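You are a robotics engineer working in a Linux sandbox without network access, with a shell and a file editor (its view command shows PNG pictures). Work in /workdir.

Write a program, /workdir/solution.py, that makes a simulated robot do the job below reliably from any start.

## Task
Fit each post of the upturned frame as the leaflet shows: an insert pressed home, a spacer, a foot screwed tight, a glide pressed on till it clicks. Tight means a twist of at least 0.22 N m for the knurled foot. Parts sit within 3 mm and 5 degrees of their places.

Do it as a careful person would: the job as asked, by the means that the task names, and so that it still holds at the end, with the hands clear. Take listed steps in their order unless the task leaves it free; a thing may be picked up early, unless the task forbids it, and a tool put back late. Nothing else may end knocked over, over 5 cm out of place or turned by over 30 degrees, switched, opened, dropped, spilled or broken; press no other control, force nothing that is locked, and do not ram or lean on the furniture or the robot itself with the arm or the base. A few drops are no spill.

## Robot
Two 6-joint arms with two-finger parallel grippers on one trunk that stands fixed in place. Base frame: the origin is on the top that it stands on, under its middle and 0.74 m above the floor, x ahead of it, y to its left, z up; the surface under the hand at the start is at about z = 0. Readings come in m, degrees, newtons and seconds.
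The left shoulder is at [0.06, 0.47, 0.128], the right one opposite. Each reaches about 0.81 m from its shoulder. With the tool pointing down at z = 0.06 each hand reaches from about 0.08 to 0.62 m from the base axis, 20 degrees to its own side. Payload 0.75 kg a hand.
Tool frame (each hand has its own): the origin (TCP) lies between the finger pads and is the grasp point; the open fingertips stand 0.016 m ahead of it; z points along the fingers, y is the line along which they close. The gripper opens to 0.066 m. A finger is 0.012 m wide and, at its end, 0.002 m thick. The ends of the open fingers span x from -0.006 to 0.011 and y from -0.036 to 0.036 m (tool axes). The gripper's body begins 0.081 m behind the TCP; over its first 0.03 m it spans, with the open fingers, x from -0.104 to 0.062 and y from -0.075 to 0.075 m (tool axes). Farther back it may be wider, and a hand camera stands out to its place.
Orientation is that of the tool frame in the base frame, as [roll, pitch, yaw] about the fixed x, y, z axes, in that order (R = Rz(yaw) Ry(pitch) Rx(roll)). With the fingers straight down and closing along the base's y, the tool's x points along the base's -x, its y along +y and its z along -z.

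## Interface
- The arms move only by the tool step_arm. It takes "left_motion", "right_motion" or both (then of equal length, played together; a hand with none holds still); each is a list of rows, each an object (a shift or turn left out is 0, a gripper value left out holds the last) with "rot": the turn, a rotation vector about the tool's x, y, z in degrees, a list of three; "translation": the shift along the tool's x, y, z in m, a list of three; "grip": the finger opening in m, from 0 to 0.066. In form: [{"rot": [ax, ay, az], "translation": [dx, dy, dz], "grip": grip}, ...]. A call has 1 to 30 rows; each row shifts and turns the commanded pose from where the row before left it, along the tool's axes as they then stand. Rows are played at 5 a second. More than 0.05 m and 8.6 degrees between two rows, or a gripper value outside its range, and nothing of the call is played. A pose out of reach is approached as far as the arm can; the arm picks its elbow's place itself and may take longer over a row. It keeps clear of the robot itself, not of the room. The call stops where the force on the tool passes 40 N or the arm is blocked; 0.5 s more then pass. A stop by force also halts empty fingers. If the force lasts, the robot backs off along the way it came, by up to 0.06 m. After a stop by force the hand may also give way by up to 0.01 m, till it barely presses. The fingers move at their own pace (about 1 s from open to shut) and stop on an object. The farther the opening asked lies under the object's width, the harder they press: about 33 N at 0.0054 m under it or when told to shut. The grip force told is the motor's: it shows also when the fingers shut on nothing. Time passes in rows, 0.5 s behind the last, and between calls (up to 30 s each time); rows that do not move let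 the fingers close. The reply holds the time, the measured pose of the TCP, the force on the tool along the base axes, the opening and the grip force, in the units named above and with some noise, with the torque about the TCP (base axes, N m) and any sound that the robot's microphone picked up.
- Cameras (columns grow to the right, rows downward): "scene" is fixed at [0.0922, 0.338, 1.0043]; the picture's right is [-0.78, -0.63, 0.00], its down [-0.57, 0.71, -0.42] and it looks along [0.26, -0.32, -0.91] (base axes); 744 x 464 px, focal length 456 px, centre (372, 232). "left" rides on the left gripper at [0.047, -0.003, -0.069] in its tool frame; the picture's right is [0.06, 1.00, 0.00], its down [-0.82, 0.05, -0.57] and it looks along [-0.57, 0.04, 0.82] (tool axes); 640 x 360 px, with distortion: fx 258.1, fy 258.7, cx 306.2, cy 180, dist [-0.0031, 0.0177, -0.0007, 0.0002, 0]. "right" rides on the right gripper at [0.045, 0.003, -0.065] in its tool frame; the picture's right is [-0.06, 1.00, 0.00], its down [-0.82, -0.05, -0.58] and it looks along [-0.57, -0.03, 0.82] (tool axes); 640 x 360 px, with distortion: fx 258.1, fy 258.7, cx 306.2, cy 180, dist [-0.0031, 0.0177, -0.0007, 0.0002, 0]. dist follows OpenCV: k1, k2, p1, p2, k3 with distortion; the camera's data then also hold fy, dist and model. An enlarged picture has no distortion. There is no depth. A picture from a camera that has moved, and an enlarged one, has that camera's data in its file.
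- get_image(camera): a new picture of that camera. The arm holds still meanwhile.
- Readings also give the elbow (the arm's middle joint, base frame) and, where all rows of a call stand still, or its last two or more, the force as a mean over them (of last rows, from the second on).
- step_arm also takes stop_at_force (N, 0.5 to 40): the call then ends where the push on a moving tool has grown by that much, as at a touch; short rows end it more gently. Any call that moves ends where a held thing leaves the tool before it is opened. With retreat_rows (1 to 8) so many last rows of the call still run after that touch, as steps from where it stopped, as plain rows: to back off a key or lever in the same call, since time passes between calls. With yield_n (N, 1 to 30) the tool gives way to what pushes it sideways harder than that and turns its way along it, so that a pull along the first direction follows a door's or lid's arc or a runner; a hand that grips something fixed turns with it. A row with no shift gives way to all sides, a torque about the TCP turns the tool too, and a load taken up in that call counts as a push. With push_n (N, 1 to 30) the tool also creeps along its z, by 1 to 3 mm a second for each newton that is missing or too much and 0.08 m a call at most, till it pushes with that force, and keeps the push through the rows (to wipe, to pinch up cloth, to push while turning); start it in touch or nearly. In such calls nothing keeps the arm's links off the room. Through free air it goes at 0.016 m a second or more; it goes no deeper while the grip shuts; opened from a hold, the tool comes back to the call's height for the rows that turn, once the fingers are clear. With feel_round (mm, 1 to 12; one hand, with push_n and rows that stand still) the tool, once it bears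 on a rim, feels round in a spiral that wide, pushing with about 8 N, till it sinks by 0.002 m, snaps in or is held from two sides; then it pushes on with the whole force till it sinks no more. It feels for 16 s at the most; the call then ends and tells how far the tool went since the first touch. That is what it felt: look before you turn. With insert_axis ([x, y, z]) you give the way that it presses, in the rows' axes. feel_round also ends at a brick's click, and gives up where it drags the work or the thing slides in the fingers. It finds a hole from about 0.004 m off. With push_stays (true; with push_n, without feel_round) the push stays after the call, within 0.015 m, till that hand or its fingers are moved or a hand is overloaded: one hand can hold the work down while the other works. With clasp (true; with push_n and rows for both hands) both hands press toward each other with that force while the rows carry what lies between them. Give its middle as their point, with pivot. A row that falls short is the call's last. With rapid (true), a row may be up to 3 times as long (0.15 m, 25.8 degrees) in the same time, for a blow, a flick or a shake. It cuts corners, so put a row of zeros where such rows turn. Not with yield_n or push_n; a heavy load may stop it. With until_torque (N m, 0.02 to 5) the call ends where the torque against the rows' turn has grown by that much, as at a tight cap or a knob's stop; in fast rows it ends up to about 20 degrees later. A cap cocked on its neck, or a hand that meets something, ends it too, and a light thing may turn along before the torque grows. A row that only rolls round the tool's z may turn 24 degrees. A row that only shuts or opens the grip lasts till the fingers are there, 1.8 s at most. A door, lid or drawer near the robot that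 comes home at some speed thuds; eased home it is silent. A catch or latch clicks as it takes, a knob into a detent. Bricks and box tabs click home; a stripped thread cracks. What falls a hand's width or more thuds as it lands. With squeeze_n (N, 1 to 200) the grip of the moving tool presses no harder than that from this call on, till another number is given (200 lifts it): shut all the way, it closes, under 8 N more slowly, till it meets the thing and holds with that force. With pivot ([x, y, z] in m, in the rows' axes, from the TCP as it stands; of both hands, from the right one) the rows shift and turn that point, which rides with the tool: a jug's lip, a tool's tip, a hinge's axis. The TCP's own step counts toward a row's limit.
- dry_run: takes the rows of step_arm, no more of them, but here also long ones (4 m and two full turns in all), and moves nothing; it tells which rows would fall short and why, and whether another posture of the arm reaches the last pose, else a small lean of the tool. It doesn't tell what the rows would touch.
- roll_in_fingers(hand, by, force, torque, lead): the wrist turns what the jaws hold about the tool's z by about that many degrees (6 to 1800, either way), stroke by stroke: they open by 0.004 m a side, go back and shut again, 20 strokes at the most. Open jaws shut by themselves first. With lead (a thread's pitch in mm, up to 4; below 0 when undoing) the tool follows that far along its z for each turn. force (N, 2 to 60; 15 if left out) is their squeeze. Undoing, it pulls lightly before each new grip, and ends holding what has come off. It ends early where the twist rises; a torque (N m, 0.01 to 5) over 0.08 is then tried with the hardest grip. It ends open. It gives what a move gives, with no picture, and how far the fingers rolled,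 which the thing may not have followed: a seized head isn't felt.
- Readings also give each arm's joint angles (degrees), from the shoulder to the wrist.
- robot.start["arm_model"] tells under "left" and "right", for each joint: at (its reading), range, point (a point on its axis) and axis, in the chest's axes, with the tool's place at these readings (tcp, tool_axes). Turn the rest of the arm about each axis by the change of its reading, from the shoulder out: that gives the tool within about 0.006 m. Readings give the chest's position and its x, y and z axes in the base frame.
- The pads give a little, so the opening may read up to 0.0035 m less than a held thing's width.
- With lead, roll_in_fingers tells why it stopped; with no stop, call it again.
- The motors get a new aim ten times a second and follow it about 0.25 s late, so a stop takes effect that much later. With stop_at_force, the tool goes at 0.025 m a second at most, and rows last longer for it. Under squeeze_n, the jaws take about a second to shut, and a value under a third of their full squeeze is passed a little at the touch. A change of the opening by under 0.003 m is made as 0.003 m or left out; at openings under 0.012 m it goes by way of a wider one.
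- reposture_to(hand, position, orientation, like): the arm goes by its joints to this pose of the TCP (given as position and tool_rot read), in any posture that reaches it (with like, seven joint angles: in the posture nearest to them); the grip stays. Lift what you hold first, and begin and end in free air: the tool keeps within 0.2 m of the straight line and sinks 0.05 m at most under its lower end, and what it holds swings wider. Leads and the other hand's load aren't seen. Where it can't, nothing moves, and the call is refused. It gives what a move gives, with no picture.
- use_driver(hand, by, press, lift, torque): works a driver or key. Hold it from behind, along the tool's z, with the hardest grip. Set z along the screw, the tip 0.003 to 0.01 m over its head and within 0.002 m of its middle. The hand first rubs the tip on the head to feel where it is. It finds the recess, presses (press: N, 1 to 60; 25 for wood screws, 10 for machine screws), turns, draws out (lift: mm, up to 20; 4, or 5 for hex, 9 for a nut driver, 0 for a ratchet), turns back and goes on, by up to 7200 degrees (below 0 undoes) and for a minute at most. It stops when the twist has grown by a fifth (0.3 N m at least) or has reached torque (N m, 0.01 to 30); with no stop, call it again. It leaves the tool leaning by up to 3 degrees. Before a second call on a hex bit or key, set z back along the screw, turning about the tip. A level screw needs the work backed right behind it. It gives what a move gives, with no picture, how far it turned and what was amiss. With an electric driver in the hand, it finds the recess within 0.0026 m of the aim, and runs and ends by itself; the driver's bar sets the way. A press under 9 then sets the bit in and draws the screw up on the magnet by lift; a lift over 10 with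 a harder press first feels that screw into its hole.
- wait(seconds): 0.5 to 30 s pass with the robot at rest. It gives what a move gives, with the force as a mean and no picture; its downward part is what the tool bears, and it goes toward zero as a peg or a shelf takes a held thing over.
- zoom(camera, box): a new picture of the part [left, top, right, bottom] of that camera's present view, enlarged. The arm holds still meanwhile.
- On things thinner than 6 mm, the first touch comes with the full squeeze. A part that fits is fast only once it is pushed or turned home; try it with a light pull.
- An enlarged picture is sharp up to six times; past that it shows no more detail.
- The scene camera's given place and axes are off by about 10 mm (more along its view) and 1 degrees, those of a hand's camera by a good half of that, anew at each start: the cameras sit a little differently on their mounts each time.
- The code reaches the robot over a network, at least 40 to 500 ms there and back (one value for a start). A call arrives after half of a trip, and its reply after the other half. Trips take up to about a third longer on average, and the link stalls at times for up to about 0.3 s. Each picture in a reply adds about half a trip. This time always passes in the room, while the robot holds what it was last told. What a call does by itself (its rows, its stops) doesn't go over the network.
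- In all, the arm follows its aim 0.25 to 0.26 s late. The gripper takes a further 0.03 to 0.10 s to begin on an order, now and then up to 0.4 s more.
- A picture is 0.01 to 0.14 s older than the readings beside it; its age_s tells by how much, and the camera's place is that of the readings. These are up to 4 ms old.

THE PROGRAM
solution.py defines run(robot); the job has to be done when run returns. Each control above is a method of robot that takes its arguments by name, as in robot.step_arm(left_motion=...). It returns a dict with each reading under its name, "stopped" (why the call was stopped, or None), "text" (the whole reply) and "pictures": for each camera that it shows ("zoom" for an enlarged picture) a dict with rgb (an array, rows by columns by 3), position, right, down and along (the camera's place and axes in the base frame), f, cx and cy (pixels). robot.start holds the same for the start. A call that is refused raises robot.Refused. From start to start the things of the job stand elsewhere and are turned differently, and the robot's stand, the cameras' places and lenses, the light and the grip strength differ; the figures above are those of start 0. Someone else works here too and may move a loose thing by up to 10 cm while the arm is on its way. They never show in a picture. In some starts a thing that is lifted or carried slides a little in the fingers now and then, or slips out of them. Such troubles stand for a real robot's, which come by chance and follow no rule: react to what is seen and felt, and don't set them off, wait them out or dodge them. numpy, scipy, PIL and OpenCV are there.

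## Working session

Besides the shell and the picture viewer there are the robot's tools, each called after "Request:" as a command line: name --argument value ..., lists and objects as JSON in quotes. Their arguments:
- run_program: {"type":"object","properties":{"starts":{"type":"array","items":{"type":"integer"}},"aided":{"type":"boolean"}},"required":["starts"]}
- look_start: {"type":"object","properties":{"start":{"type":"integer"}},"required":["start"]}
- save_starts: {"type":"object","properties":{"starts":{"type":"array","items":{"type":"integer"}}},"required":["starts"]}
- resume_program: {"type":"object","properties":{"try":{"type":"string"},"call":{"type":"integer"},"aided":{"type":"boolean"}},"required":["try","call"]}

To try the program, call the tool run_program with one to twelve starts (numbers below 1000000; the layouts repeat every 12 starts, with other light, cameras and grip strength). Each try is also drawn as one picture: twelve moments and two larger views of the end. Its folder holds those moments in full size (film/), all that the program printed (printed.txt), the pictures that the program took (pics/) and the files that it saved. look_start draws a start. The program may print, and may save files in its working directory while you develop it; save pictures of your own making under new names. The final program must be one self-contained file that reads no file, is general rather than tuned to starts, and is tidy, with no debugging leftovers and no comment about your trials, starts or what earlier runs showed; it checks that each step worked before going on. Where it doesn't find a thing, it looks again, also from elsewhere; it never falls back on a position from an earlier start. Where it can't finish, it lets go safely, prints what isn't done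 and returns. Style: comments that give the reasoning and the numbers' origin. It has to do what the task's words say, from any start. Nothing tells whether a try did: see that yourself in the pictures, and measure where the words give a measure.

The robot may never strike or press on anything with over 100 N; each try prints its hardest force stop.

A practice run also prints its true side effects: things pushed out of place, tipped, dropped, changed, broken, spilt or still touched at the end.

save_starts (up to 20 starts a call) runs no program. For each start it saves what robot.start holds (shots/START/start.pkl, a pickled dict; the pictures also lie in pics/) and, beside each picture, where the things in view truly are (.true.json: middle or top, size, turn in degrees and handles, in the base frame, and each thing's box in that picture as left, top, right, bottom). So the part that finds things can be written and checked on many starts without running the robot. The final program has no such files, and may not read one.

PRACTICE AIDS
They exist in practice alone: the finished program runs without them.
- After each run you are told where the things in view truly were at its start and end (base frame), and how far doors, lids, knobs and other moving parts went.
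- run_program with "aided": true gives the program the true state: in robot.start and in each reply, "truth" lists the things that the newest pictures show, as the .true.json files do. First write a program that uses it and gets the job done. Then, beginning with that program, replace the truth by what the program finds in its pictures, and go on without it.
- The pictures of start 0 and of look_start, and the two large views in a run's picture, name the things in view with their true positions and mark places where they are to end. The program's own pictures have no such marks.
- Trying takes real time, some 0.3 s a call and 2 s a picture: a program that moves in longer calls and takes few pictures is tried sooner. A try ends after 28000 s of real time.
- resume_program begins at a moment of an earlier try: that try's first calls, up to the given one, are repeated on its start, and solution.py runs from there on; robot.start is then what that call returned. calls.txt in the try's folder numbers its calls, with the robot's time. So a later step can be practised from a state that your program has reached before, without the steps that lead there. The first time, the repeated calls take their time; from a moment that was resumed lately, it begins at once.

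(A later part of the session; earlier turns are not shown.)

```bash
cd /workdir/dev/src; cat 50_room.py 60_survey.py
```

```text
# ---------------------------------------------------------------------------
# Keeping clear
# ---------------------------------------------------------------------------

CLUTTER_TOP = 45 * MM    # nothing that lies about on the table (tubes, block, parts) is higher
BODY_MARGIN = 5 * MM     # the hand's body is known less well than its fingertips
FOREARM_RADIUS, UPPER_ARM_RADIUS = 35 * MM, 55 * MM

# Spheres (x, y, z, radius in mm, tool frame) round crossbar, cameras, motor and wrist.
HAND_BODY = np.array([(x, y, -96, 19) for x in (-9, 9) for y in (-58, -29, 0, 29, 58)]
                     + [(-88, 0, -108, 31), (-50, 0, -118, 22), (49, 0, -80, 18),
                        (-6, 0, -120, 36), (0, 0, -160, 32)]) * MM


def finger_spheres(opening):
    """Spheres round the two wedge-shaped fingers."""
    spheres = []
    for back in (1, 8, 17, 28, 40, 54, 74):
        radius = 1 + 0.235 * min(back, 60)
        low, high = max(-2 - 0.44 * back, -27), min(9 + 0.3 * back, 25)
        spheres += [(x, side * (opening / 2 / MM + radius), 16 - back, radius)
                    for x in np.linspace(low + radius, high - radius, 3) for side in (1, -1)]
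    return np.array(spheres) * MM


def block(x_range, y_range, top):
    """An upright box on the table, as an obstacle; sizes in m."""
    (x0, x1), (y0, y1) = x_range, y_range
    box = Prism((x1 - x0) / 2 / MM, (y1 - y0) / 2 / MM, 1, -100, top / MM)
    return Thing(Shape([box]), shift((x0 + x1) / 2, (y0 + y1) / 2))


# About how far each joint moves the hand's outermost parts per radian.
JOINT_LEVERS = np.array([0.5, 0.5, 0.35, 0.2, 0.2, 0.12])


def detours():
    """Joint offsets for two via points: none, higher and higher arches, then swerves at random."""
    # Leaning the upper arm back lifts the hand and never takes it out of reach.
    lift = np.array([0, -1, 0, 0, 0, 0])
    for lifts in sorted(itertools.product((0, 6, 12, 20, 30, 42), repeat=2), key=sum):
        yield np.outer(lifts, lift) * DEG
    random = np.random.default_rng(0)
    for size in np.linspace(10, 35, 400) * DEG:
        yield size * (lift + random.normal(size=(2, 6)) * [0.4, 0.5, 0.7, 0.2, 0.6, 0.7])


class Room:
    """What is known to stand on the table, and ways round it."""

    def __init__(self, arms):
        self.arms = arms
        # The robot refuses to bring a hand nearer to an arm's base than this, as dry runs tell.
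        mount = Shape([disc(109, 0, 45), disc(98, 0, 80), disc(82, 0, 105), disc(64, 0, 155)])
        self.robot = [Thing(Shape([disc(50, 0, 900)]), np.eye(4))]
        self.robot += [Thing(mount, shift(*arm.shoulder[:2])) for arm in arms]
        # Until frame and leaflets are found, all the space that they might take up is avoided.
        self.unexplored = [block((-1, 1), (-1, 1), 0.15), block((0.49, 1), (-1, 1), 0.28)]
        self.frame, self.leaflet = None, []
        self.loose, self.fitted = [], []
        # Tool poses at which a grasp has failed, and the place where a part last went missing.
        self.balked, self.lost_at = [], None

    def tall_things(self):
        return ([self.frame] if self.frame else []) + self.leaflet + self.fitted

    def clearance(self, arm, path, opening, ignore=(), load=None):
        """For each joint vector, how far the arm (with a load) is from everything."""
        fingers = finger_spheres(opening)
        if load:
            fingers = np.vstack([fingers, load.spheres()])
        hand = np.vstack([fingers, HAND_BODY])
        radii = np.r_[hand[:, 3], np.full(6, FOREARM_RADIUS)]

        def centres_at(joints):
            elbow, wrist, tool = arm.links(joints)
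            return np.vstack([place(tool, hand[:, :3]), np.linspace(wrist, elbow, 6)])

        centres = np.array([centres_at(joints + arm.errors[:6]) for joints in path]) + arm.errors[6:9]
        is_body = np.arange(len(radii)) >= len(fingers)
        gaps = np.where(is_body, centres[..., 2] - CLUTTER_TOP / 2, np.inf)
        for thing in self.unexplored + self.tall_things() + self.loose:
            if thing not in ignore:
                gaps = np.minimum(gaps, thing.gap(centres))
        gaps -= is_body * BODY_MARGIN
        # The robot keeps clear of itself by its own readings, so those count here.
        centres = np.array([centres_at(joints) for joints in path])
        for thing in self.robot:
            gaps = np.minimum(gaps, thing.gap(centres))
        upper = unit(centres[:, -1:] - arm.shoulder)
        reach = centres[:, :len(hand)] - arm.shoulder
        aside = reach - upper * np.maximum((reach * upper).sum(axis=2, keepdims=True), 0)
        gaps[:, :len(hand)] = np.minimum(gaps[:, :len(hand)], np.linalg.norm(aside, axis=2) - UPPER_ARM_RADIUS)
        return (gaps - radii).min(axis=1)

    def route(self, arm, goal):
        """Joint vectors that lead to the goal with room to spare."""
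        start, opening = arm.joints, arm.opening
        ends = self.clearance(arm, [start, goal], opening, load=arm.load)
        tips = [place(arm.tool_at(joints), FINGERTIP)[2] for joints in (start, goal)]
        for detour in detours():
            vias = np.clip([start, goal] + detour, *(arm.limits + np.array([6, -6]) * DEG).T)
            corners = [start, *vias, goal]
            path = np.vstack([np.linspace(a, b, int(np.abs(b - a) @ JOINT_LEVERS / (20 * MM)) + 2)
                              for a, b in zip(corners, corners[1:])])
            # The tool trails and sags on the way, so it needs 25 mm, and less only near its ends.
            along = np.r_[0, np.cumsum(np.abs(np.diff(path, axis=0)) @ JOINT_LEVERS)]
            needed = np.minimum(25 * MM, np.minimum(ends[0] + along / 8, ends[1] + (along[-1] - along) / 8))
            heights = np.array([place(arm.tool_at(joints), FINGERTIP)[2] for joints in path])
            if (vias[:, [2, 4]].min() > 10 * DEG and heights.min() > min(2 * CLUTTER_TOP, *tips) - 3 * MM
                    and np.all(self.clearance(arm, path, opening, load=arm.load) > needed - 3 * MM)):
                return [*vias, goal]
        raise Trouble(f"the {arm.side} hand has no free way")

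    def travel(self, arm, goal):
        """Take an arm to joint angles; the other one makes way first."""
        for other in self.arms:
            if other is not arm and not other.parked:
                self.park(other)
        self.move(arm, goal)

    def move(self, arm, goal):
        arm.regain_aim()
        arm.bias, arm.parked = np.zeros(6), False
        stopped = arm.follow(self.route(arm, goal))["stopped"]
        if stopped:
            raise Trouble(f"the {arm.side} arm was stopped on its way: {stopped}")

    def park(self, arm):
        """Put the hand high up, ahead of its own shoulder and a little outward."""
        outward = np.sign(arm.shoulder[1]) * 12 * DEG
        spot = arm.shoulder[:2] + 0.28 * np.array([np.cos(outward), np.sin(outward)])
        self.move(arm, arm.joints_for(shift(*spot, 0.30) @ tool_attitude(outward, 15 * DEG)))
        arm.parked = True


# ---------------------------------------------------------------------------
# Maps of the table
# ---------------------------------------------------------------------------

CELL = 5 * MM
GRID = np.stack(np.meshgrid(np.arange(-0.05, 0.8, CELL), np.arange(-0.8, 0.8, CELL), indexing="ij"), -1)


def level(height, cells=GRID):
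    return np.concatenate([cells, np.full(cells.shape[:-1] + (1,), height)], axis=-1)


@functools.lru_cache(maxsize=6)
def shades(view):
    """Per pixel: brightness, redness and yellowness, each as a share of the table's.

    The table's colour is taken from the picture itself, as light and colour cast differ.
    """
    brightness = view.channels[..., 0] + 5
    colour = view.channels[..., 1:] / brightness[..., None]
    wooden = ((view.hidden == 0) & (colour[..., 0] > 0.08) & (colour[..., 0] < 0.45)
              & (colour[..., 1] > 0.2) & (brightness > 50))
    maps = np.dstack([brightness, colour])
    return maps / (np.median(maps[wooden], axis=0) if wooden.any() else (150, 0.2, 0.4))


def ramp(values, zero, one):
    return np.clip((values - zero) / (one - zero), 0, 1).astype(np.float32)


def darkness(view):
    return ramp(shades(view)[..., 0], 0.65, 0.45)


def woodenness(view):
    brightness, red, yellow = np.moveaxis(shades(view), 2, 0)
    return ramp(np.hypot(red - 1, yellow - 1), 0.7, 0.4) * ramp(brightness, 0.4, 0.55)


def whiteness(view):
    brightness, red, yellow = np.moveaxis(shades(view), 2, 0)
    return ramp(yellow, 0.7, 0.5) * ramp(red, 1.0, 0.7) * ramp(brightness, 0.9, 1.1)


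TIDY = 0.02    # specks in the wood make up less than this share of a spot


def clutter(view, spot, blockers):
    """The share of the table within 35 mm of a spot that shows edges or is not of its wood."""
    offsets = np.array([(x, y, 0) for x in range(-35, 36, 2) for y in range(-35, 36, 2) if np.hypot(x, y) < 35])
    points = spot + offsets * MM
    # Points just beside a blocker would count its edges, so those are left out as well.
    seen = np.all([view.shows(points + aside * 8 * MM, blockers) for aside in np.vstack([np.eye(3)[:2], -np.eye(3)[:2]])], axis=0)
    pixels = view.project(points[seen])
    odd = (sample(woodenness(view), pixels) < 0.5) | (np.linalg.norm(sample(view.edge_field(), pixels), axis=1) > 0.15)
    return odd.mean() if seen.mean() > 0.3 else 1.0


def likely_places(views, clues, yaws, count):
    """The poses on the table at which points of a thing look most as they should.

    Each clue is a function that rates a view's pixels from 0 to 1, points of the thing, and the
    weight of their mean rating.
    """
    layers = []
    for rating, points, weight in clues:
        rated = [(view, rating(view)) for view in views]
        for height in np.unique(points[:, 2]):
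            cells = level(height)
            seen = [view.shows(cells) for view in views]
            total = sum(shown * (sample(image, view.project(cells)) - 0.5)
                        for shown, (view, image) in zip(seen, rated))
            layer = weight / len(points) * total / np.maximum(sum(seen), 1)
            layers.append((layer, points[points[:, 2] == height]))
    scores = np.zeros((len(yaws),) + GRID.shape[:2])
    for score, yaw in zip(scores, yaws):
        for layer, points in layers:
            for step in np.round(place(turn_z(yaw), points)[:, :2] / CELL).astype(int):
                score += np.roll(layer, -step, axis=(0, 1))
    scores[:, GRID[..., 1] < AREA_Y[0] + 0.15] = -np.inf
    places = []
    for _ in range(count):
        turn, row, column = np.unravel_index(scores.argmax(), scores.shape)
        places.append(shift(*GRID[row, column]) @ turn_z(yaws[turn]))
        scores[:, np.linalg.norm(GRID - GRID[row, column], axis=-1) < 30 * MM] = -np.inf
    return places


def ring_points(half_x, half_y, height):
    """Points round a level rectangle; sizes in mm."""
    return Prism(half_x, half_y, 1, 0, 0).ring(height * MM, 25 * MM)[0]


# ---------------------------------------------------------------------------
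# Finding the frame, and the arms' errors by it
# ---------------------------------------------------------------------------

# What joint offsets, the arm's base and the camera's mount may be off by, from the robot's data.
ERROR_SPREAD = np.r_[np.array([1.5, 1.5, 1.5, 2.5, 2.5, 2.5]) * DEG, np.full(3, 6 * MM),
                     np.full(3, 7 * MM), np.full(3, 0.6 * DEG)]


def sight_frame(view, guess):
    """The frame as one view shows it, if the camera is up to 7 degrees off; None if it isn't there."""
    edges = Edges(view, Thing(FRAME, guess), spacing=5)
    angles = np.arange(-7, 7.1, 0.5) * DEG
    turns = np.array(list(itertools.product(angles, angles, np.array([-3, 0, 3]) * DEG)))
    moves = np.tile(np.eye(4), (len(turns), 1, 1))
    moves[:, :3, :3] = Rotation.from_rotvec(turns).as_matrix()
    moves = view.pose @ moves @ inverse(view.pose)
    scores, fits = edges.agreement(moves), []
    for _ in range(4):
        best = scores.argmax()
        scores[np.abs(turns - turns[best])[:, :2].max(axis=1) < 1.2 * DEG] = -np.inf
        fit = Fit([view], Thing(FRAME, moves[best] @ guess), np.r_[np.full(3, 30 * MM), np.full(3, 8 * DEG)],
                  windows=(8, 6, 4, 4, 2.5, 1.5, 1.5))
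        fits.append(fit)
        if fit.quality > 0.85:
            break
    fit = max(fits, key=lambda fit: fit.quality)
    return fit if fit.quality > 0.7 and fit.seen > 0.4 else None


def find_frame(views):
    """The frame in the newest view: a black rectangle of rails and posts round an open middle."""
    posts = np.array([place(at, [0, 0, height]) for at in POST_PLACES for height in (0.05, 0.11)])
    clues = [(darkness, ring_points(125, 75, 80), 1), (darkness, ring_points(125, 75, 15), 1),
             (darkness, posts, 1), (darkness, ring_points(60, 15, 50), -0.5),
             (darkness, ring_points(190, 140, 50), -1.5)]
    for guess in likely_places(views, clues, np.arange(0, 180, 5) * DEG, 3):
        fit = sight_frame(views[-1], guess)
        if fit:
            return guess, fit
    return None, None


def calibrate(arm, sightings, frame, frame_spread):
    """Set the arm's errors so that all its sightings show one frame, standing on the table."""
    measured = []
    for view, seen, information in sightings:
        # The model is good to about 0.3 mm and 0.1 degrees, however sharp the picture is.
        floor = np.diag(np.r_[np.full(3, 0.3 * MM), np.full(3, 0.1 * DEG)] ** 2)
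        weight = np.linalg.cholesky(np.linalg.inv(np.linalg.inv(information + np.eye(6)) + floor)).T
        measured.append((view.joints, inverse(seen), weight))

    def frame_at(unknowns):
        x, y, yaw = unknowns[15:] * frame_spread * [1, 1, 5]
        return frame @ shift(x, y) @ turn_z(yaw)

    def misses(unknowns):
        errors, at = unknowns[:15] * ERROR_SPREAD, frame_at(unknowns)
        return np.concatenate([unknowns] + [
            weight @ to_vector(unseen @ inverse(arm.camera_at(joints, errors)) @ at)
            for joints, unseen, weight in measured])

    result = least_squares(misses, np.r_[arm.errors / ERROR_SPREAD, 0, 0, 0], loss="soft_l1", f_scale=2)
    arm.errors = result.x[:15] * ERROR_SPREAD
    return frame_at(result.x), np.abs(result.fun[18:]).reshape(-1, 6).max(axis=1)


def find_leaflet(views, blockers):
    """The leaflet: a white board with bare table before and beside its foot."""
    def unless_dark(rating):
        # What is dark is the frame in front of it, and tells nothing either way.
        return lambda view: rating(view) + darkness(view) / 2

    along = range(-200, 201, 25)
    board = place(LEAFLET_LEAN, np.array([(0, y, z) for y in along for z in (15, 80)]) * MM)
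    before = np.array([(-20, y, 0) for y in along]) * MM
    beside = np.array([(x, y, 0) for x in (10, 30, 50) for y in (-230, 230)]) * MM
    clues = [(unless_dark(whiteness), board, 3), (unless_dark(woodenness), before, 1),
             (unless_dark(woodenness), beside, 1)]
    for guess in likely_places(views, clues, np.arange(-30, 31, 3) * DEG, 6):
        fit = Fit(views, Thing(LEAFLET, guess), np.array([20, 30, 0.1, 0.1, 30, 60]) * MM,
                  blockers=blockers, windows=(12, 8, 5, 3, 2))
        if fit.quality > 0.5:
            return fit
    return None


# ---------------------------------------------------------------------------
# Looking round
# ---------------------------------------------------------------------------

# The stretch of table that belongs to this job; another job is laid out to the right of it.
AREA_X, AREA_Y = (0.02, 0.72), (-0.42, 0.64)
AREA = level(20 * MM, np.array(list(itertools.product(np.arange(*AREA_X, 0.035), np.arange(*AREA_Y, 0.035)))))


class Survey:
    """Chooses where to look from, and keeps the views of the table."""

    def __init__(self, room):
        self.room, self.views = room, []
        self.random = np.random.default_rng(0)

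    def viewpoints(self, arm, count):
        """Joint angles, drawn at random, for looks at the table from a safe height."""
        found = []
        while len(found) < count:
            drawn = []
            for x, y, z, azimuth, tilt in self.random.uniform(
                    (0.12, -0.4, 0.22, -np.pi, -10 * DEG), (0.55, 0.65, 0.32, np.pi, 40 * DEG), (200, 5)):
                joints = arm.joints_for(shift(x, y, z) @ tool_attitude(azimuth, tilt))
                # The hand stays out of the other one's parking place and keeps its forearm unrolled.
                if joints is not None and y * np.sign(arm.shoulder[1]) > -0.2 and abs(joints[3]) < 50 * DEG:
                    drawn.append(joints)
            found += [joints for joints, gap in zip(drawn, self.room.clearance(arm, drawn, OPEN))
                      if gap > 30 * MM]
        return found[:count]

    def look_from(self, arm, joints):
        try:
            self.room.travel(arm, joints)
        except Trouble as trouble:
            # A view from wherever the hand has got to serves as well.
            print(f"Setback: {trouble}.")
        self.views.append(arm.look())
        return self.views[-1]

    def coverage(self, view):
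        """How well a view shows each spot of the area: in full up to 0.35 m, where a spacer is 19 pixels wide."""
        ranges = np.linalg.norm(AREA - view.eye, axis=1)
        return view.shows(AREA, self.room.tall_things()) * ramp(ranges, 0.6, 0.35)

    def look_at_most_of(self, wanted, arms):
        """Take the view that shows most of what is wanted, and scale down what it has shown."""
        options = [(arm, joints) for arm in arms for joints in self.viewpoints(arm, 60)]
        view = self.look_from(*max(options, key=lambda option: wanted @ self.coverage(option[0].preview(option[1]))))
        wanted *= 1 - 0.8 * self.coverage(view)
        return view

    def calibrate_on_frame(self, arm, frame, frame_spread):
        """Look at the frame from eight postures that differ as much as they can."""
        corners = np.vstack([ring_points(140, 90, 30), ring_points(125, 75, 120)])
        sightings, visited = [], []
        for _ in range(14):
            options = self.viewpoints(arm, 150)
            shown = np.array([arm.preview(joints).shows(place(frame, corners)).mean()
                              * (distance(arm.camera_at(joints), frame) < 0.48) for joints in options])
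            options = [joints for joints, share in zip(options, shown) if share >= min(0.55, 0.8 * shown.max())]
            visited.append(max(options, key=lambda joints: min(
                (np.linalg.norm((joints - other) * [3, 2, 2, 1.5, 2, 0.7]) for other in visited), default=0)))
            view = self.look_from(arm, visited[-1])
            fit = sight_frame(view, frame) or find_frame([view])[1]
            if fit:
                # The frame looks the same when turned half round.
                seen = fit.pose if fit.pose[:3, 0] @ frame[:3, 0] > 0 else fit.pose @ turn_z(np.pi)
                sightings.append((view, inverse(view.pose) @ seen, fit.information))
                frame, misses = calibrate(arm, sightings, frame, frame_spread)
                if (misses < 3).sum() >= 8:
                    break
        if len(sightings) < 5:
            raise Trouble(f"the {arm.side} camera does not make out the frame")
        # With the errors known, each view is fitted again from close by, with narrower masks.
        arm.calibrated = True
        views = [arm.register(view) for view, _, _ in sightings]
        fits = [Fit([view], Thing(FRAME, frame), np.r_[np.full(3, 5 * MM), np.full(3, 2 * DEG)]) for view in views]
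        frame, _ = calibrate(arm, [(view, inverse(view.pose) @ fit.pose, fit.information)
                                   for view, fit in zip(views, fits) if fit.quality > 0.6], frame, frame_spread)
        for view in self.views + [arm.first_view]:
            if view.arm is arm:
                arm.register(view)
        return frame

    def explore(self):
        """Find frame and leaflet, and what both arms are off by."""
        room = self.room
        left, right = room.arms
        # The frame has to be within both arms' reach, so the search starts between them.
        wanted = np.exp(-np.linalg.norm(AREA[:, :2] - (0.33, 0.1), axis=1) / 0.15)
        for _ in range(10):
            frame, fit = find_frame([self.look_at_most_of(wanted, [left])])
            if fit:
                break
        else:
            raise Trouble("the frame was not found")
        frame = self.calibrate_on_frame(left, frame, 30 * MM)
        room.frame = Thing(FRAME, self.calibrate_on_frame(right, frame, 0.3 * MM))
        wanted = np.exp(-np.abs(AREA[:, 0] - 0.55) / 0.1)
        for _ in range(6):
            self.look_at_most_of(wanted, room.arms)
            leaflet = find_leaflet(self.views, [room.frame])
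            if leaflet:
                break
        else:
            raise Trouble("the leaflet, which the hands have to keep clear of, was not found")
        self.mark_leaflet(leaflet)

    def mark_leaflet(self, leaflet):
        """It leans back against the wall, and more of its kind may stand beyond the area."""
        room = self.room
        room.leaflet, front = [leaflet, Thing(LEAFLET_STAND, leaflet.pose)], leaflet.pose[0, 3]
        room.unexplored = [block((front + 0.22, 1), (-1, 1), 1), block((front - 0.02, 1), (-1, AREA_Y[0] + 0.03), 0.28),
                           block((0, 1), (-1, AREA_Y[0]), 0.07), None]
        self.mark_table_edge()

    def bare_table(self):
        """A map of where the views show the table's wood; what lies or stands there hides it."""
        cells = level(0)
        total, count = np.zeros(GRID.shape[:2]), np.zeros(GRID.shape[:2])
        for view in self.views:
            seen = view.shows(cells) & (np.linalg.norm(cells - view.eye, axis=-1) < 0.7)
            total += seen * sample(woodenness(view), view.project(cells))
            count += seen
        return total / np.maximum(count, 1)

    def mark_table_edge(self):
        """A sink stands left of the table, with its rim 0.13 m higher."""
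        wooden = (self.bare_table() > 0.5)[(GRID[:, 0, 0] > 0.2) & (GRID[:, 0, 0] < 0.6)]
        edge = GRID[0, wooden.mean(axis=0) > 0.25, 1].max()
        self.room.unexplored[-1] = block((0.15, 1), (edge + 25 * MM, 1), 0.15)

    def find_frame_again(self):
        """Where the frame stands now that it may have been moved."""
        frame = self.room.frame.pose
        wanted = np.exp(-np.linalg.norm(AREA[:, :2] - frame[:2, 3], axis=1) / 0.1)
        self.room.unexplored.append(block(frame[0, 3] + np.array([-0.28, 0.28]), frame[1, 3] + np.array([-0.28, 0.28]), 0.17))
        try:
            for _ in range(6):
                view = self.look_at_most_of(wanted, [arm for arm in self.room.arms if not arm.load])
                fit = sight_frame(view, frame) or find_frame([view])[1]
                if fit:
                    seen = shift(*fit.pose[:2, 3]) @ turn_z(heading(fit.pose[:, 0]))
                    seen = Fit([view], Thing(FRAME, seen), spread((10, 10, 1), (0.3, 0.3, 3)), windows=(12, 8, 4, 2.5, 1.5))
                    if seen.quality > 0.6:
                        # Of its two like ends, each post is taken to be the one nearer its old place.
                        yaw = heading(frame[:, 0])
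                        return shift(*seen.pose[:2, 3]) @ turn_z(yaw + wrap(heading(seen.pose[:, 0]) - yaw, np.pi))
        finally:
            self.room.unexplored.pop()
        raise Trouble("the frame was not found again")

    def search(self, kind):
        """Look for a part: first where one went missing, then everywhere."""
        room, fresh = self.room, []
        wanted = np.full(len(AREA), 0.02)
        if room.lost_at is not None:
            wanted += np.exp(-np.linalg.norm(AREA[:, :2] - room.lost_at[:2], axis=1) / 0.08)
        for _ in range(12):
            fresh.append(self.look_at_most_of(wanted, room.arms))
            find_parts(room, kind, fresh[-1:], fresh, 4)
            if any(part.kind is kind for part in room.loose):
                return
        raise Trouble(f"no {kind.name} was found")

    def free_spots(self, arms):
        """Spots that the views show to be bare, those nearest to the arms first."""
        room, spots = self.room, level(0, AREA[:, :2])
        gaps = np.min([thing.gap(spots + 20 * MM * UP) for thing in room.robot + room.unexplored + room.tall_things() + room.loose], axis=0)
        inside = np.abs(place(inverse(room.frame.pose), spots)[:, :2]) < (0.15, 0.1)
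        spots = spots[(gaps > 55 * MM) & ~inside.all(axis=1) & (spots[:, 0] > 0.1)]
        # An arm is at its most exact about 0.35 m from its shoulder.
        strain = np.max([np.abs(np.linalg.norm(spots[:, :2] - arm.shoulder[:2], axis=1) - 0.35) for arm in arms], axis=0)
        for spot in spots[np.argsort(strain)][:120]:
            views = nearest_views(self.views, FEET, spot, room.tall_things())
            if views and np.median([clutter(view, spot, room.tall_things()) for view in views]) < TIDY:
                yield spot
```

```bash
cd /workdir/dev; cat lib.py rec.py build.py e13.py ed.py
```

```text
import glob as _g, json
for _f in sorted(_g.glob('/workdir/dev/src/*.py')): exec(compile(open(_f).read(),_f,'exec'))
import pickle, glob
np.set_printoptions(precision=4,suppress=True,linewidth=170)
import sys; sys.path.insert(0,"/workdir/dev")
from mont import mont
def load(run):
    """list of (name, kwargs, reply) with pictures restored"""
    run=glob.glob(f'/workdir/runs/{run}')[0]; L=[]
    with open(run+'/rec.pkl','rb') as f:
        while True:
            try: L.append(pickle.load(f))
            except EOFError: break
    fs=sorted([f for f in glob.glob(run+'/pics/*.png') if not f.split('/')[-1].startswith('000_')],key=lambda f:int(f.split('/')[-1].split('_')[0])); j=0
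    for i,(n,k,r) in enumerate(L):
        for c,p in r.get('pictures',{}).items():
            if i==0: p['file']=f'{run}/pics/000_{c}.png'
            else: p['file']=fs[j]; j+=1
    return L
def pic(p):
    if isinstance(p,str): p=dict(json.load(open(p[:-4]+'.json')),file=p)
    return dict(p,rgb=cv2.imread(p['file'])[:,:,::-1].copy())
def bright(rgb,sc=1,g=0.6):
    im=cv2.resize(rgb[:,:,::-1],None,fx=sc,fy=sc,interpolation=cv2.INTER_CUBIC); return (255*(im/255.)**g).astype(np.uint8)
def dots(im,uv,sc=1,col=(0,255,0),r=1):
    for u in uv:
        if np.abs(u).max()<5000: cv2.circle(im,tuple(int(x) for x in np.round((u+.5)*sc-.5)),r,col,-1)
    return im
class FakeRobot:
    def __init__(s,L): s.start=dict(L[0][2]); s.start['pictures']={c:pic(p) for c,p in s.start['pictures'].items()}
def replay(run,sel=None):
    """room, views (calibrated, with .n = call number, .truth), list"""
    L=load(run); st=pickle.load(open(glob.glob(f'/workdir/runs/{run}')[0]+'/state.pkl','rb')); link=Link(FakeRobot(L)); arms=[Arm(link,'left'),Arm(link,'right')]
    for a,e in zip(arms,st['errors']): a.errors=e; a.calibrated=True; a.register(a.first_view)
    room=Room(arms); room.frame=Thing(FRAME,st['frame']); room.leaflet=[Thing(LEAFLET,st['leaflet']),Thing(LEAFLET_STAND,st['leaflet'])]; V=[]; tr=None
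    for i,(n,k,r) in enumerate(L):
        if 'left_position' in r: link.readings=r
        if r.get('truth'): tr=r['truth']
        if n=='get_image' and k['camera']!='scene' and (sel is None or i in sel):
            a=arms[k['camera']=='right']; a.aim=np.zeros(6); v=a.view(pic(r['pictures'][k['camera']])); v.n=i; v.truth=tr; V.append(v)
    return room,V,L
def truth_parts(L,room):
    T={}
    for n,k,r in L:
        for t in r.get('truth') or []: T[t['name'].split()[-1],tuple(t['centre'])]=t
    f=[t for k,t in T.items() if k[0]=='frame'][0]; F=shift(*f['centre'][:2])@turn_z(f['yaw']*DEG)
    if F[:3,0]@room.frame.pose[:3,0]<0: F=F@turn_z(np.pi)
    G=room.frame.pose@inverse(F)
    return [(k[0],place(G,t['centre']),t) for k,t in T.items() if k[0]!='frame']
def P(*a): print(*a)
def replay2(run,origin):
    """views of a resumed run: room, {call: view}, list"""
    room,_,L0=replay(origin,sel=[]); link=room.arms[0].link
    run=glob.glob(f'/workdir/runs/{run}')[0]; L=[]
    with open(run+'/rec.pkl','rb') as f:
        while True:
            try: L.append(pickle.load(f))
            except EOFError: break
    fs=sorted(glob.glob(run+'/pics/*.png'),key=lambda f:int(f.split('/')[-1].split('_')[0]))
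    need=sum(len(r.get('pictures',{})) for n,k,r in L[1:]); fs=fs[len(fs)-need:]; j=0; V={}
    n0=int(open(run+'/calls.txt').read().strip().split('\n')[-1].split()[0])-len(L)+1
    for i,(n,k,r) in enumerate(L):
        if 'left_position' in r: link.readings=r
        if i and n=='get_image':
            p=r['pictures'][k['camera']]; p['file']=fs[j]; j+=1
            a=room.arms[k['camera']=='right']; a.aim=np.zeros(6); v=a.view(pic(p)); v.n=n0+i; v.truth=r.get('truth'); V[v.n]=v
    return room,V,L
def overlay(v,things,box=None,sc=2):
    im=bright(v.rgb,sc,0.8)
    for t in things: dots(im,Edges(v,t,spacing=4).pixels,sc)
    return im if box is None else im[box[1]*sc:box[3]*sc,box[0]*sc:box[2]*sc]
def job_at(run,n,origin=None):
    """offline Job from the checkpoint at or before call n of a run (no robot)"""
    run=glob.glob(f'/workdir/runs/{run}')[0]; ck=None
    with open(run+'/ck.pkl','rb') as f:
        while True:
            try: c=pickle.load(f)
            except EOFError: break
            if c['n']<=n: ck=c
    o=ck['origin'].split('/')[-1]; L=load(o); job=Job(FakeRobot(L)); room=job.room; link=job.link; link.robot.n=n
    for a,e,pk in zip(job.arms,ck['errors'],ck['parked']): a.errors=e; a.calibrated=True; a.register(a.first_view); a.parked=pk
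    for i,(nm,k,r) in enumerate(L[:52]):
        if 'left_position' in r: link.readings=r
        if nm=='get_image':
            a=job.arms[k['camera']=='right']; a.aim=np.zeros(6); job.survey.views.append(a.view(pic(r['pictures'][k['camera']])))
    M=[]
    with open(run+'/rec.pkl','rb') as f:
        while True:
            try: M.append(pickle.load(f))
            except EOFError: break
    n0=0 if run.endswith(o) else int(open(run+'/calls.txt').read().strip().split('\n')[-1].split()[0])-len(M)+1
    for i,(nm,k,r) in enumerate(M):
        if n0+i<=n and 'left_position' in r: link.readings=r
    for a in job.arms: a.aim=np.zeros(6); a.lose_aim()
    room.frame=Thing(FRAME,ck['frame']); job.survey.mark_leaflet(Thing(LEAFLET,ck['leaflet']))
    KN={k.name:k for k in KINDS}
    room.loose=[Part(KN[k],at) for k,at in ck['loose']]
    for p,ks,x in zip(job.posts,ck['posts'],ck['proud']): p.kinds=[KN[k] for k in ks]; p.proud=x
    job.update_frame(room.frame.pose)
    return job
def show(L,a,b,side='left'):
    for i in range(a,b+1):
        n,k,r=L[i]; m=k.get(side+'_motion') or k.get('left_motion') or k.get('right_motion') or []
        tot=np.sum([x.get('translation',[0,0,0]) for x in m],0)*1e3 if m else ''
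        print(i,n,len(m),np.round(tot,1) if m else '',{a:b for a,b in k.items() if 'motion' not in a and a not in('like','orientation')},np.round(np.array(r.get(side+'_position',[0,0,0]))*1e3,1),r.get(side+'_ft_force'),r.get(side+'_grip_width'),r.get('heard') or '',(r.get('stopped') or '')[:70],r.get('refused',''))
def view_at(job,L,n):
    for i in range(n,-1,-1):
        if 'left_position' in L[i][2]: job.link.readings=L[i][2]; break
    k=L[n][1]; a=job.arms[k['camera']=='right']; a.aim=np.zeros(6); v=a.view(pic(L[n][2]['pictures'][k['camera']])); v.n=n; v.truth=L[n][2].get('truth'); return v
def fitted_shape(job):
    shape=FRAME
    for each in job.posts:
        for kind,h in each.heights(): shape=shape.joined(kind.shape,each.at@shift(z=h))
    return shape
def overlay2(v,t,blockers=(),sc=2):
    im=bright(v.rgb,sc,0.6); e=Edges(v,t,blockers); o,s=e.offsets(1.5); ok=(s>FAINT_EDGE)&(abs(o)<1)
    dots(im,e.pixels[ok],sc); dots(im,e.pixels[~ok],sc,(0,0,255)); return im
def rp(r,side): return pose(Rotation.from_euler('xyz',r[side+'_tool_rot'],degrees=True).as_matrix(),r[side+'_position'])
def commands(L,side):
    """integrated commanded pose per call"""
    C=None; out={}
    for i,(n,k,r) in enumerate(L):
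        if n=='reposture_to' and k['hand']==side and 'refused' not in r: C=pose(Rotation.from_euler('xyz',k['orientation'],degrees=True).as_matrix(),k['position'])
        if side+'_motion' in k and C is not None and 'refused' not in r:
            for x in k[side+'_motion']: C=C@from_vector(np.r_[x.get('translation',[0,0,0]),np.array(x.get('rot',[0,0,0]))*DEG])
            if r['stopped']: C=rp(r,side)
        if C is not None and (side+'_motion' in k or k.get('hand')==side) and 'refused' not in r: out[i]=C
    return out
def cks(run):
    out=[]
    with open(glob.glob(f'/workdir/runs/{run}')[0]+'/ck.pkl','rb') as f:
        while True:
            try: out.append(pickle.load(f))
            except EOFError: return out
def apply_ck(job,ck,frame=None):
    KN={k.name:k for k in KINDS}
    for p,ks,x in zip(job.posts,ck['posts'],ck['proud']): p.kinds=[KN[k] for k in ks]; p.proud=x
    job.room.loose=[Part(KN[k],at) for k,at in ck['loose']]
    job.update_frame(ck['frame'] if frame is None else frame)
def truth_job(s):
    """offline Job from the saved truth of a start (no arm errors)"""
    st=pickle.load(open(f'/workdir/shots/{s}/start.pkl','rb'))
    class R: start=st; n=0
    job=Job(R); room=job.room; T={}
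    for f in glob.glob(f'/workdir/shots/{s}/pics/*.true.json'):
        d=json.load(open(f)); d=d if isinstance(d,list) else d.get('things',d)
        for t in d: T[t['name'].split()[-1],tuple(t['centre'])]=t
    KN={k.name:k for k in KINDS}
    for (nm,c),t in T.items():
        if nm=='frame': room.frame=Thing(FRAME,shift(*c[:2])@turn_z(t['yaw']*DEG))
        elif nm in KN: room.loose.append(Part(KN[nm],shift(z=.004*(c[2]>.022))@KN[nm].resting(np.array(c),t.get('tilt',0)*DEG,t['yaw']*DEG)))
    front={0:.60,1:.52,2:.66,3:.52}.get(s,.56)
    room.unexplored=[block((0,1),(-1,AREA_Y[0]),0.07)]
    job.update_frame(room.frame.pose); return job

# ======================= DEV ONLY =======================
import pickle, time, sys, traceback, os
np.set_printoptions(precision=4,suppress=True,linewidth=170)
_out=None
def P(*a):
    global _out
    if _out is None: _out=open('out.txt','w')
    print(*a,file=_out,flush=True)
class Rec:
    def __init__(s,robot):
        s._r=robot; s.start=robot.start; s.Refused=robot.Refused; s.n=0; s.truth=robot.start.get('truth'); s.f=open('rec.pkl','wb'); s._put('start',{},robot.start); s.t0=time.time()
    def _put(s,name,kw,r):
        rec=dict(r); rec['pictures']={c:{a:b for a,b in p.items() if a!='rgb'} for c,p in r.get('pictures',{}).items()}
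        pickle.dump((name,kw,rec),s.f); s.f.flush()
    def __getattr__(s,name):
        def f(**kw):
            s.n+=1
            try: r=getattr(s._r,name)(**kw)
            except s.Refused as e:
                s._put(name,kw,{'refused':str(e)}); raise
            if r.get('truth'): s.truth=r['truth']
            s._put(name,kw,r); return r
        return f
def extra(r): return r['text'].split('chest axes')[1].split('\n',1)[-1].split(']]')[-1].replace('\n',' ')[:400]
KN={k.name:k for k in KINDS}
def _load(run):
    L=[]
    with open(run+'/rec.pkl','rb') as f:
        while True:
            try: L.append(pickle.load(f))
            except EOFError: break
    import glob
    fs=sorted([f for f in glob.glob(run+'/pics/*.png') if not f.split('/')[-1].startswith('000_')],key=lambda f:int(f.split('/')[-1].split('_')[0])); j=0
    for i,(n,k,r) in enumerate(L):
        for c,p in r.get('pictures',{}).items():
            if i==0: p['file']=f'{run}/pics/000_{c}.png'
            else: p['file']=fs[j]; j+=1
    return L
def _pic(p): return dict(p,rgb=cv2.imread(p['file'])[:,:,::-1].copy())
def CK(job):
    room=job.room; rb=job.arms[0].link.robot
    with open('ck.pkl','ab') as f:
        pickle.dump(dict(n=rb.n,origin=getattr(job,'origin',os.getcwd()),errors=[a.errors for a in job.arms],frame=room.frame.pose,leaflet=room.leaflet[0].pose,
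            loose=[(p.kind.name,p.pose) for p in room.loose],posts=[[k.name for k in p.kinds] for p in job.posts],proud=[p.proud for p in job.posts],parked=[a.parked for a in job.arms]),f)
    P('CK',rb.n)
def RESUME(robot,run,n):
    run='/workdir/runs/'+run; ck=None
    with open(run+'/ck.pkl','rb') as f:
        while True:
            try: c=pickle.load(f)
            except EOFError: break
            if c['n']<=n: ck=c
    L=_load(ck['origin']); now=robot.start; robot.n=n
    robot.start=dict(L[0][2]); robot.start['pictures']={c:_pic(p) for c,p in robot.start['pictures'].items()}
    job=Job(robot); job.origin=ck['origin']; room=job.room; link=job.arms[0].link
    for a,e,pk in zip(job.arms,ck['errors'],ck['parked']): a.errors=e; a.calibrated=True; a.register(a.first_view); a.parked=pk
    for i,(nm,k,r) in enumerate(L[:52]):
        if 'left_position' in r: link.readings=r
        if nm=='get_image':
            a=job.arms[k['camera']=='right']; a.aim=np.zeros(6); job.survey.views.append(a.view(_pic(r['pictures'][k['camera']])))
    link.readings=now if 'left_position' in now else robot.wait(seconds=.5)
    for a in job.arms: a.aim=np.zeros(6); a.lose_aim()
    room.frame=Thing(FRAME,ck['frame']); job.survey.mark_leaflet(Thing(LEAFLET,ck['leaflet']))
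    room.loose=[Part(KN[k],at) for k,at in ck['loose']]
    for p,ks in zip(job.posts,ck['posts']): p.kinds=[KN[k] for k in ks]
    for p,x in zip(job.posts,ck.get('proud',[0]*4)): p.proud=x
    job.update_frame(room.frame.pose)
    return job
def tr(robot,post): 
    return [(t['name'].split()[-1],t['centre'],t.get('tilt'),t['yaw']) for t in robot.truth or [] if t['centre'][2]>.05 and ('frame' in t['name'] or np.linalg.norm(np.array(t['centre'][:2])-post.seat(INSERTS)[:2,3])<.04)]
def ST0(job): pickle.dump(dict(errors=[a.errors for a in job.arms],frame=job.room.frame.pose,leaflet=job.room.leaflet[0].pose),open('state.pkl','wb'))
import sys,glob,re
src=''.join(open(f).read() for f in sorted(glob.glob('/workdir/dev/src/*.py')))
if len(sys.argv)>1: src+=open('/workdir/dev/rec.py').read()+''.join(open(f).read() for f in sys.argv[1:])
else: src=''.join(l for l in src.splitlines(True) if not l.rstrip().endswith('#D'))
open('/workdir/solution.py','w').write(src); compile(src,'solution.py','exec')
def run(robot):
    robot=Rec(robot)
    try:
        job=RESUME(robot,'013_start5',667)
        for kind in KINDS: job.fit_all(kind)
        job.finish()
    except Exception: P(traceback.format_exc())
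    P('end',robot.n,time.time()-robot.t0,time.process_time())
import sys
def sub(f,a,b,cnt=1):
    p='/workdir/dev/src/'+f; s=open(p).read()
    assert s.count(a)>=1, (f,a[:60])
    assert cnt!=1 or s.count(a)==1, ('many',f,a[:60])
    open(p,'w').write(s.replace(a,b))
def cut(f,a,b,new):
    p='/workdir/dev/src/'+f; s=open(p).read(); i=s.index(a); j=s.index(b,i) if b else len(s)
    open(p,'w').write(s[:i]+new+s[j:])
```

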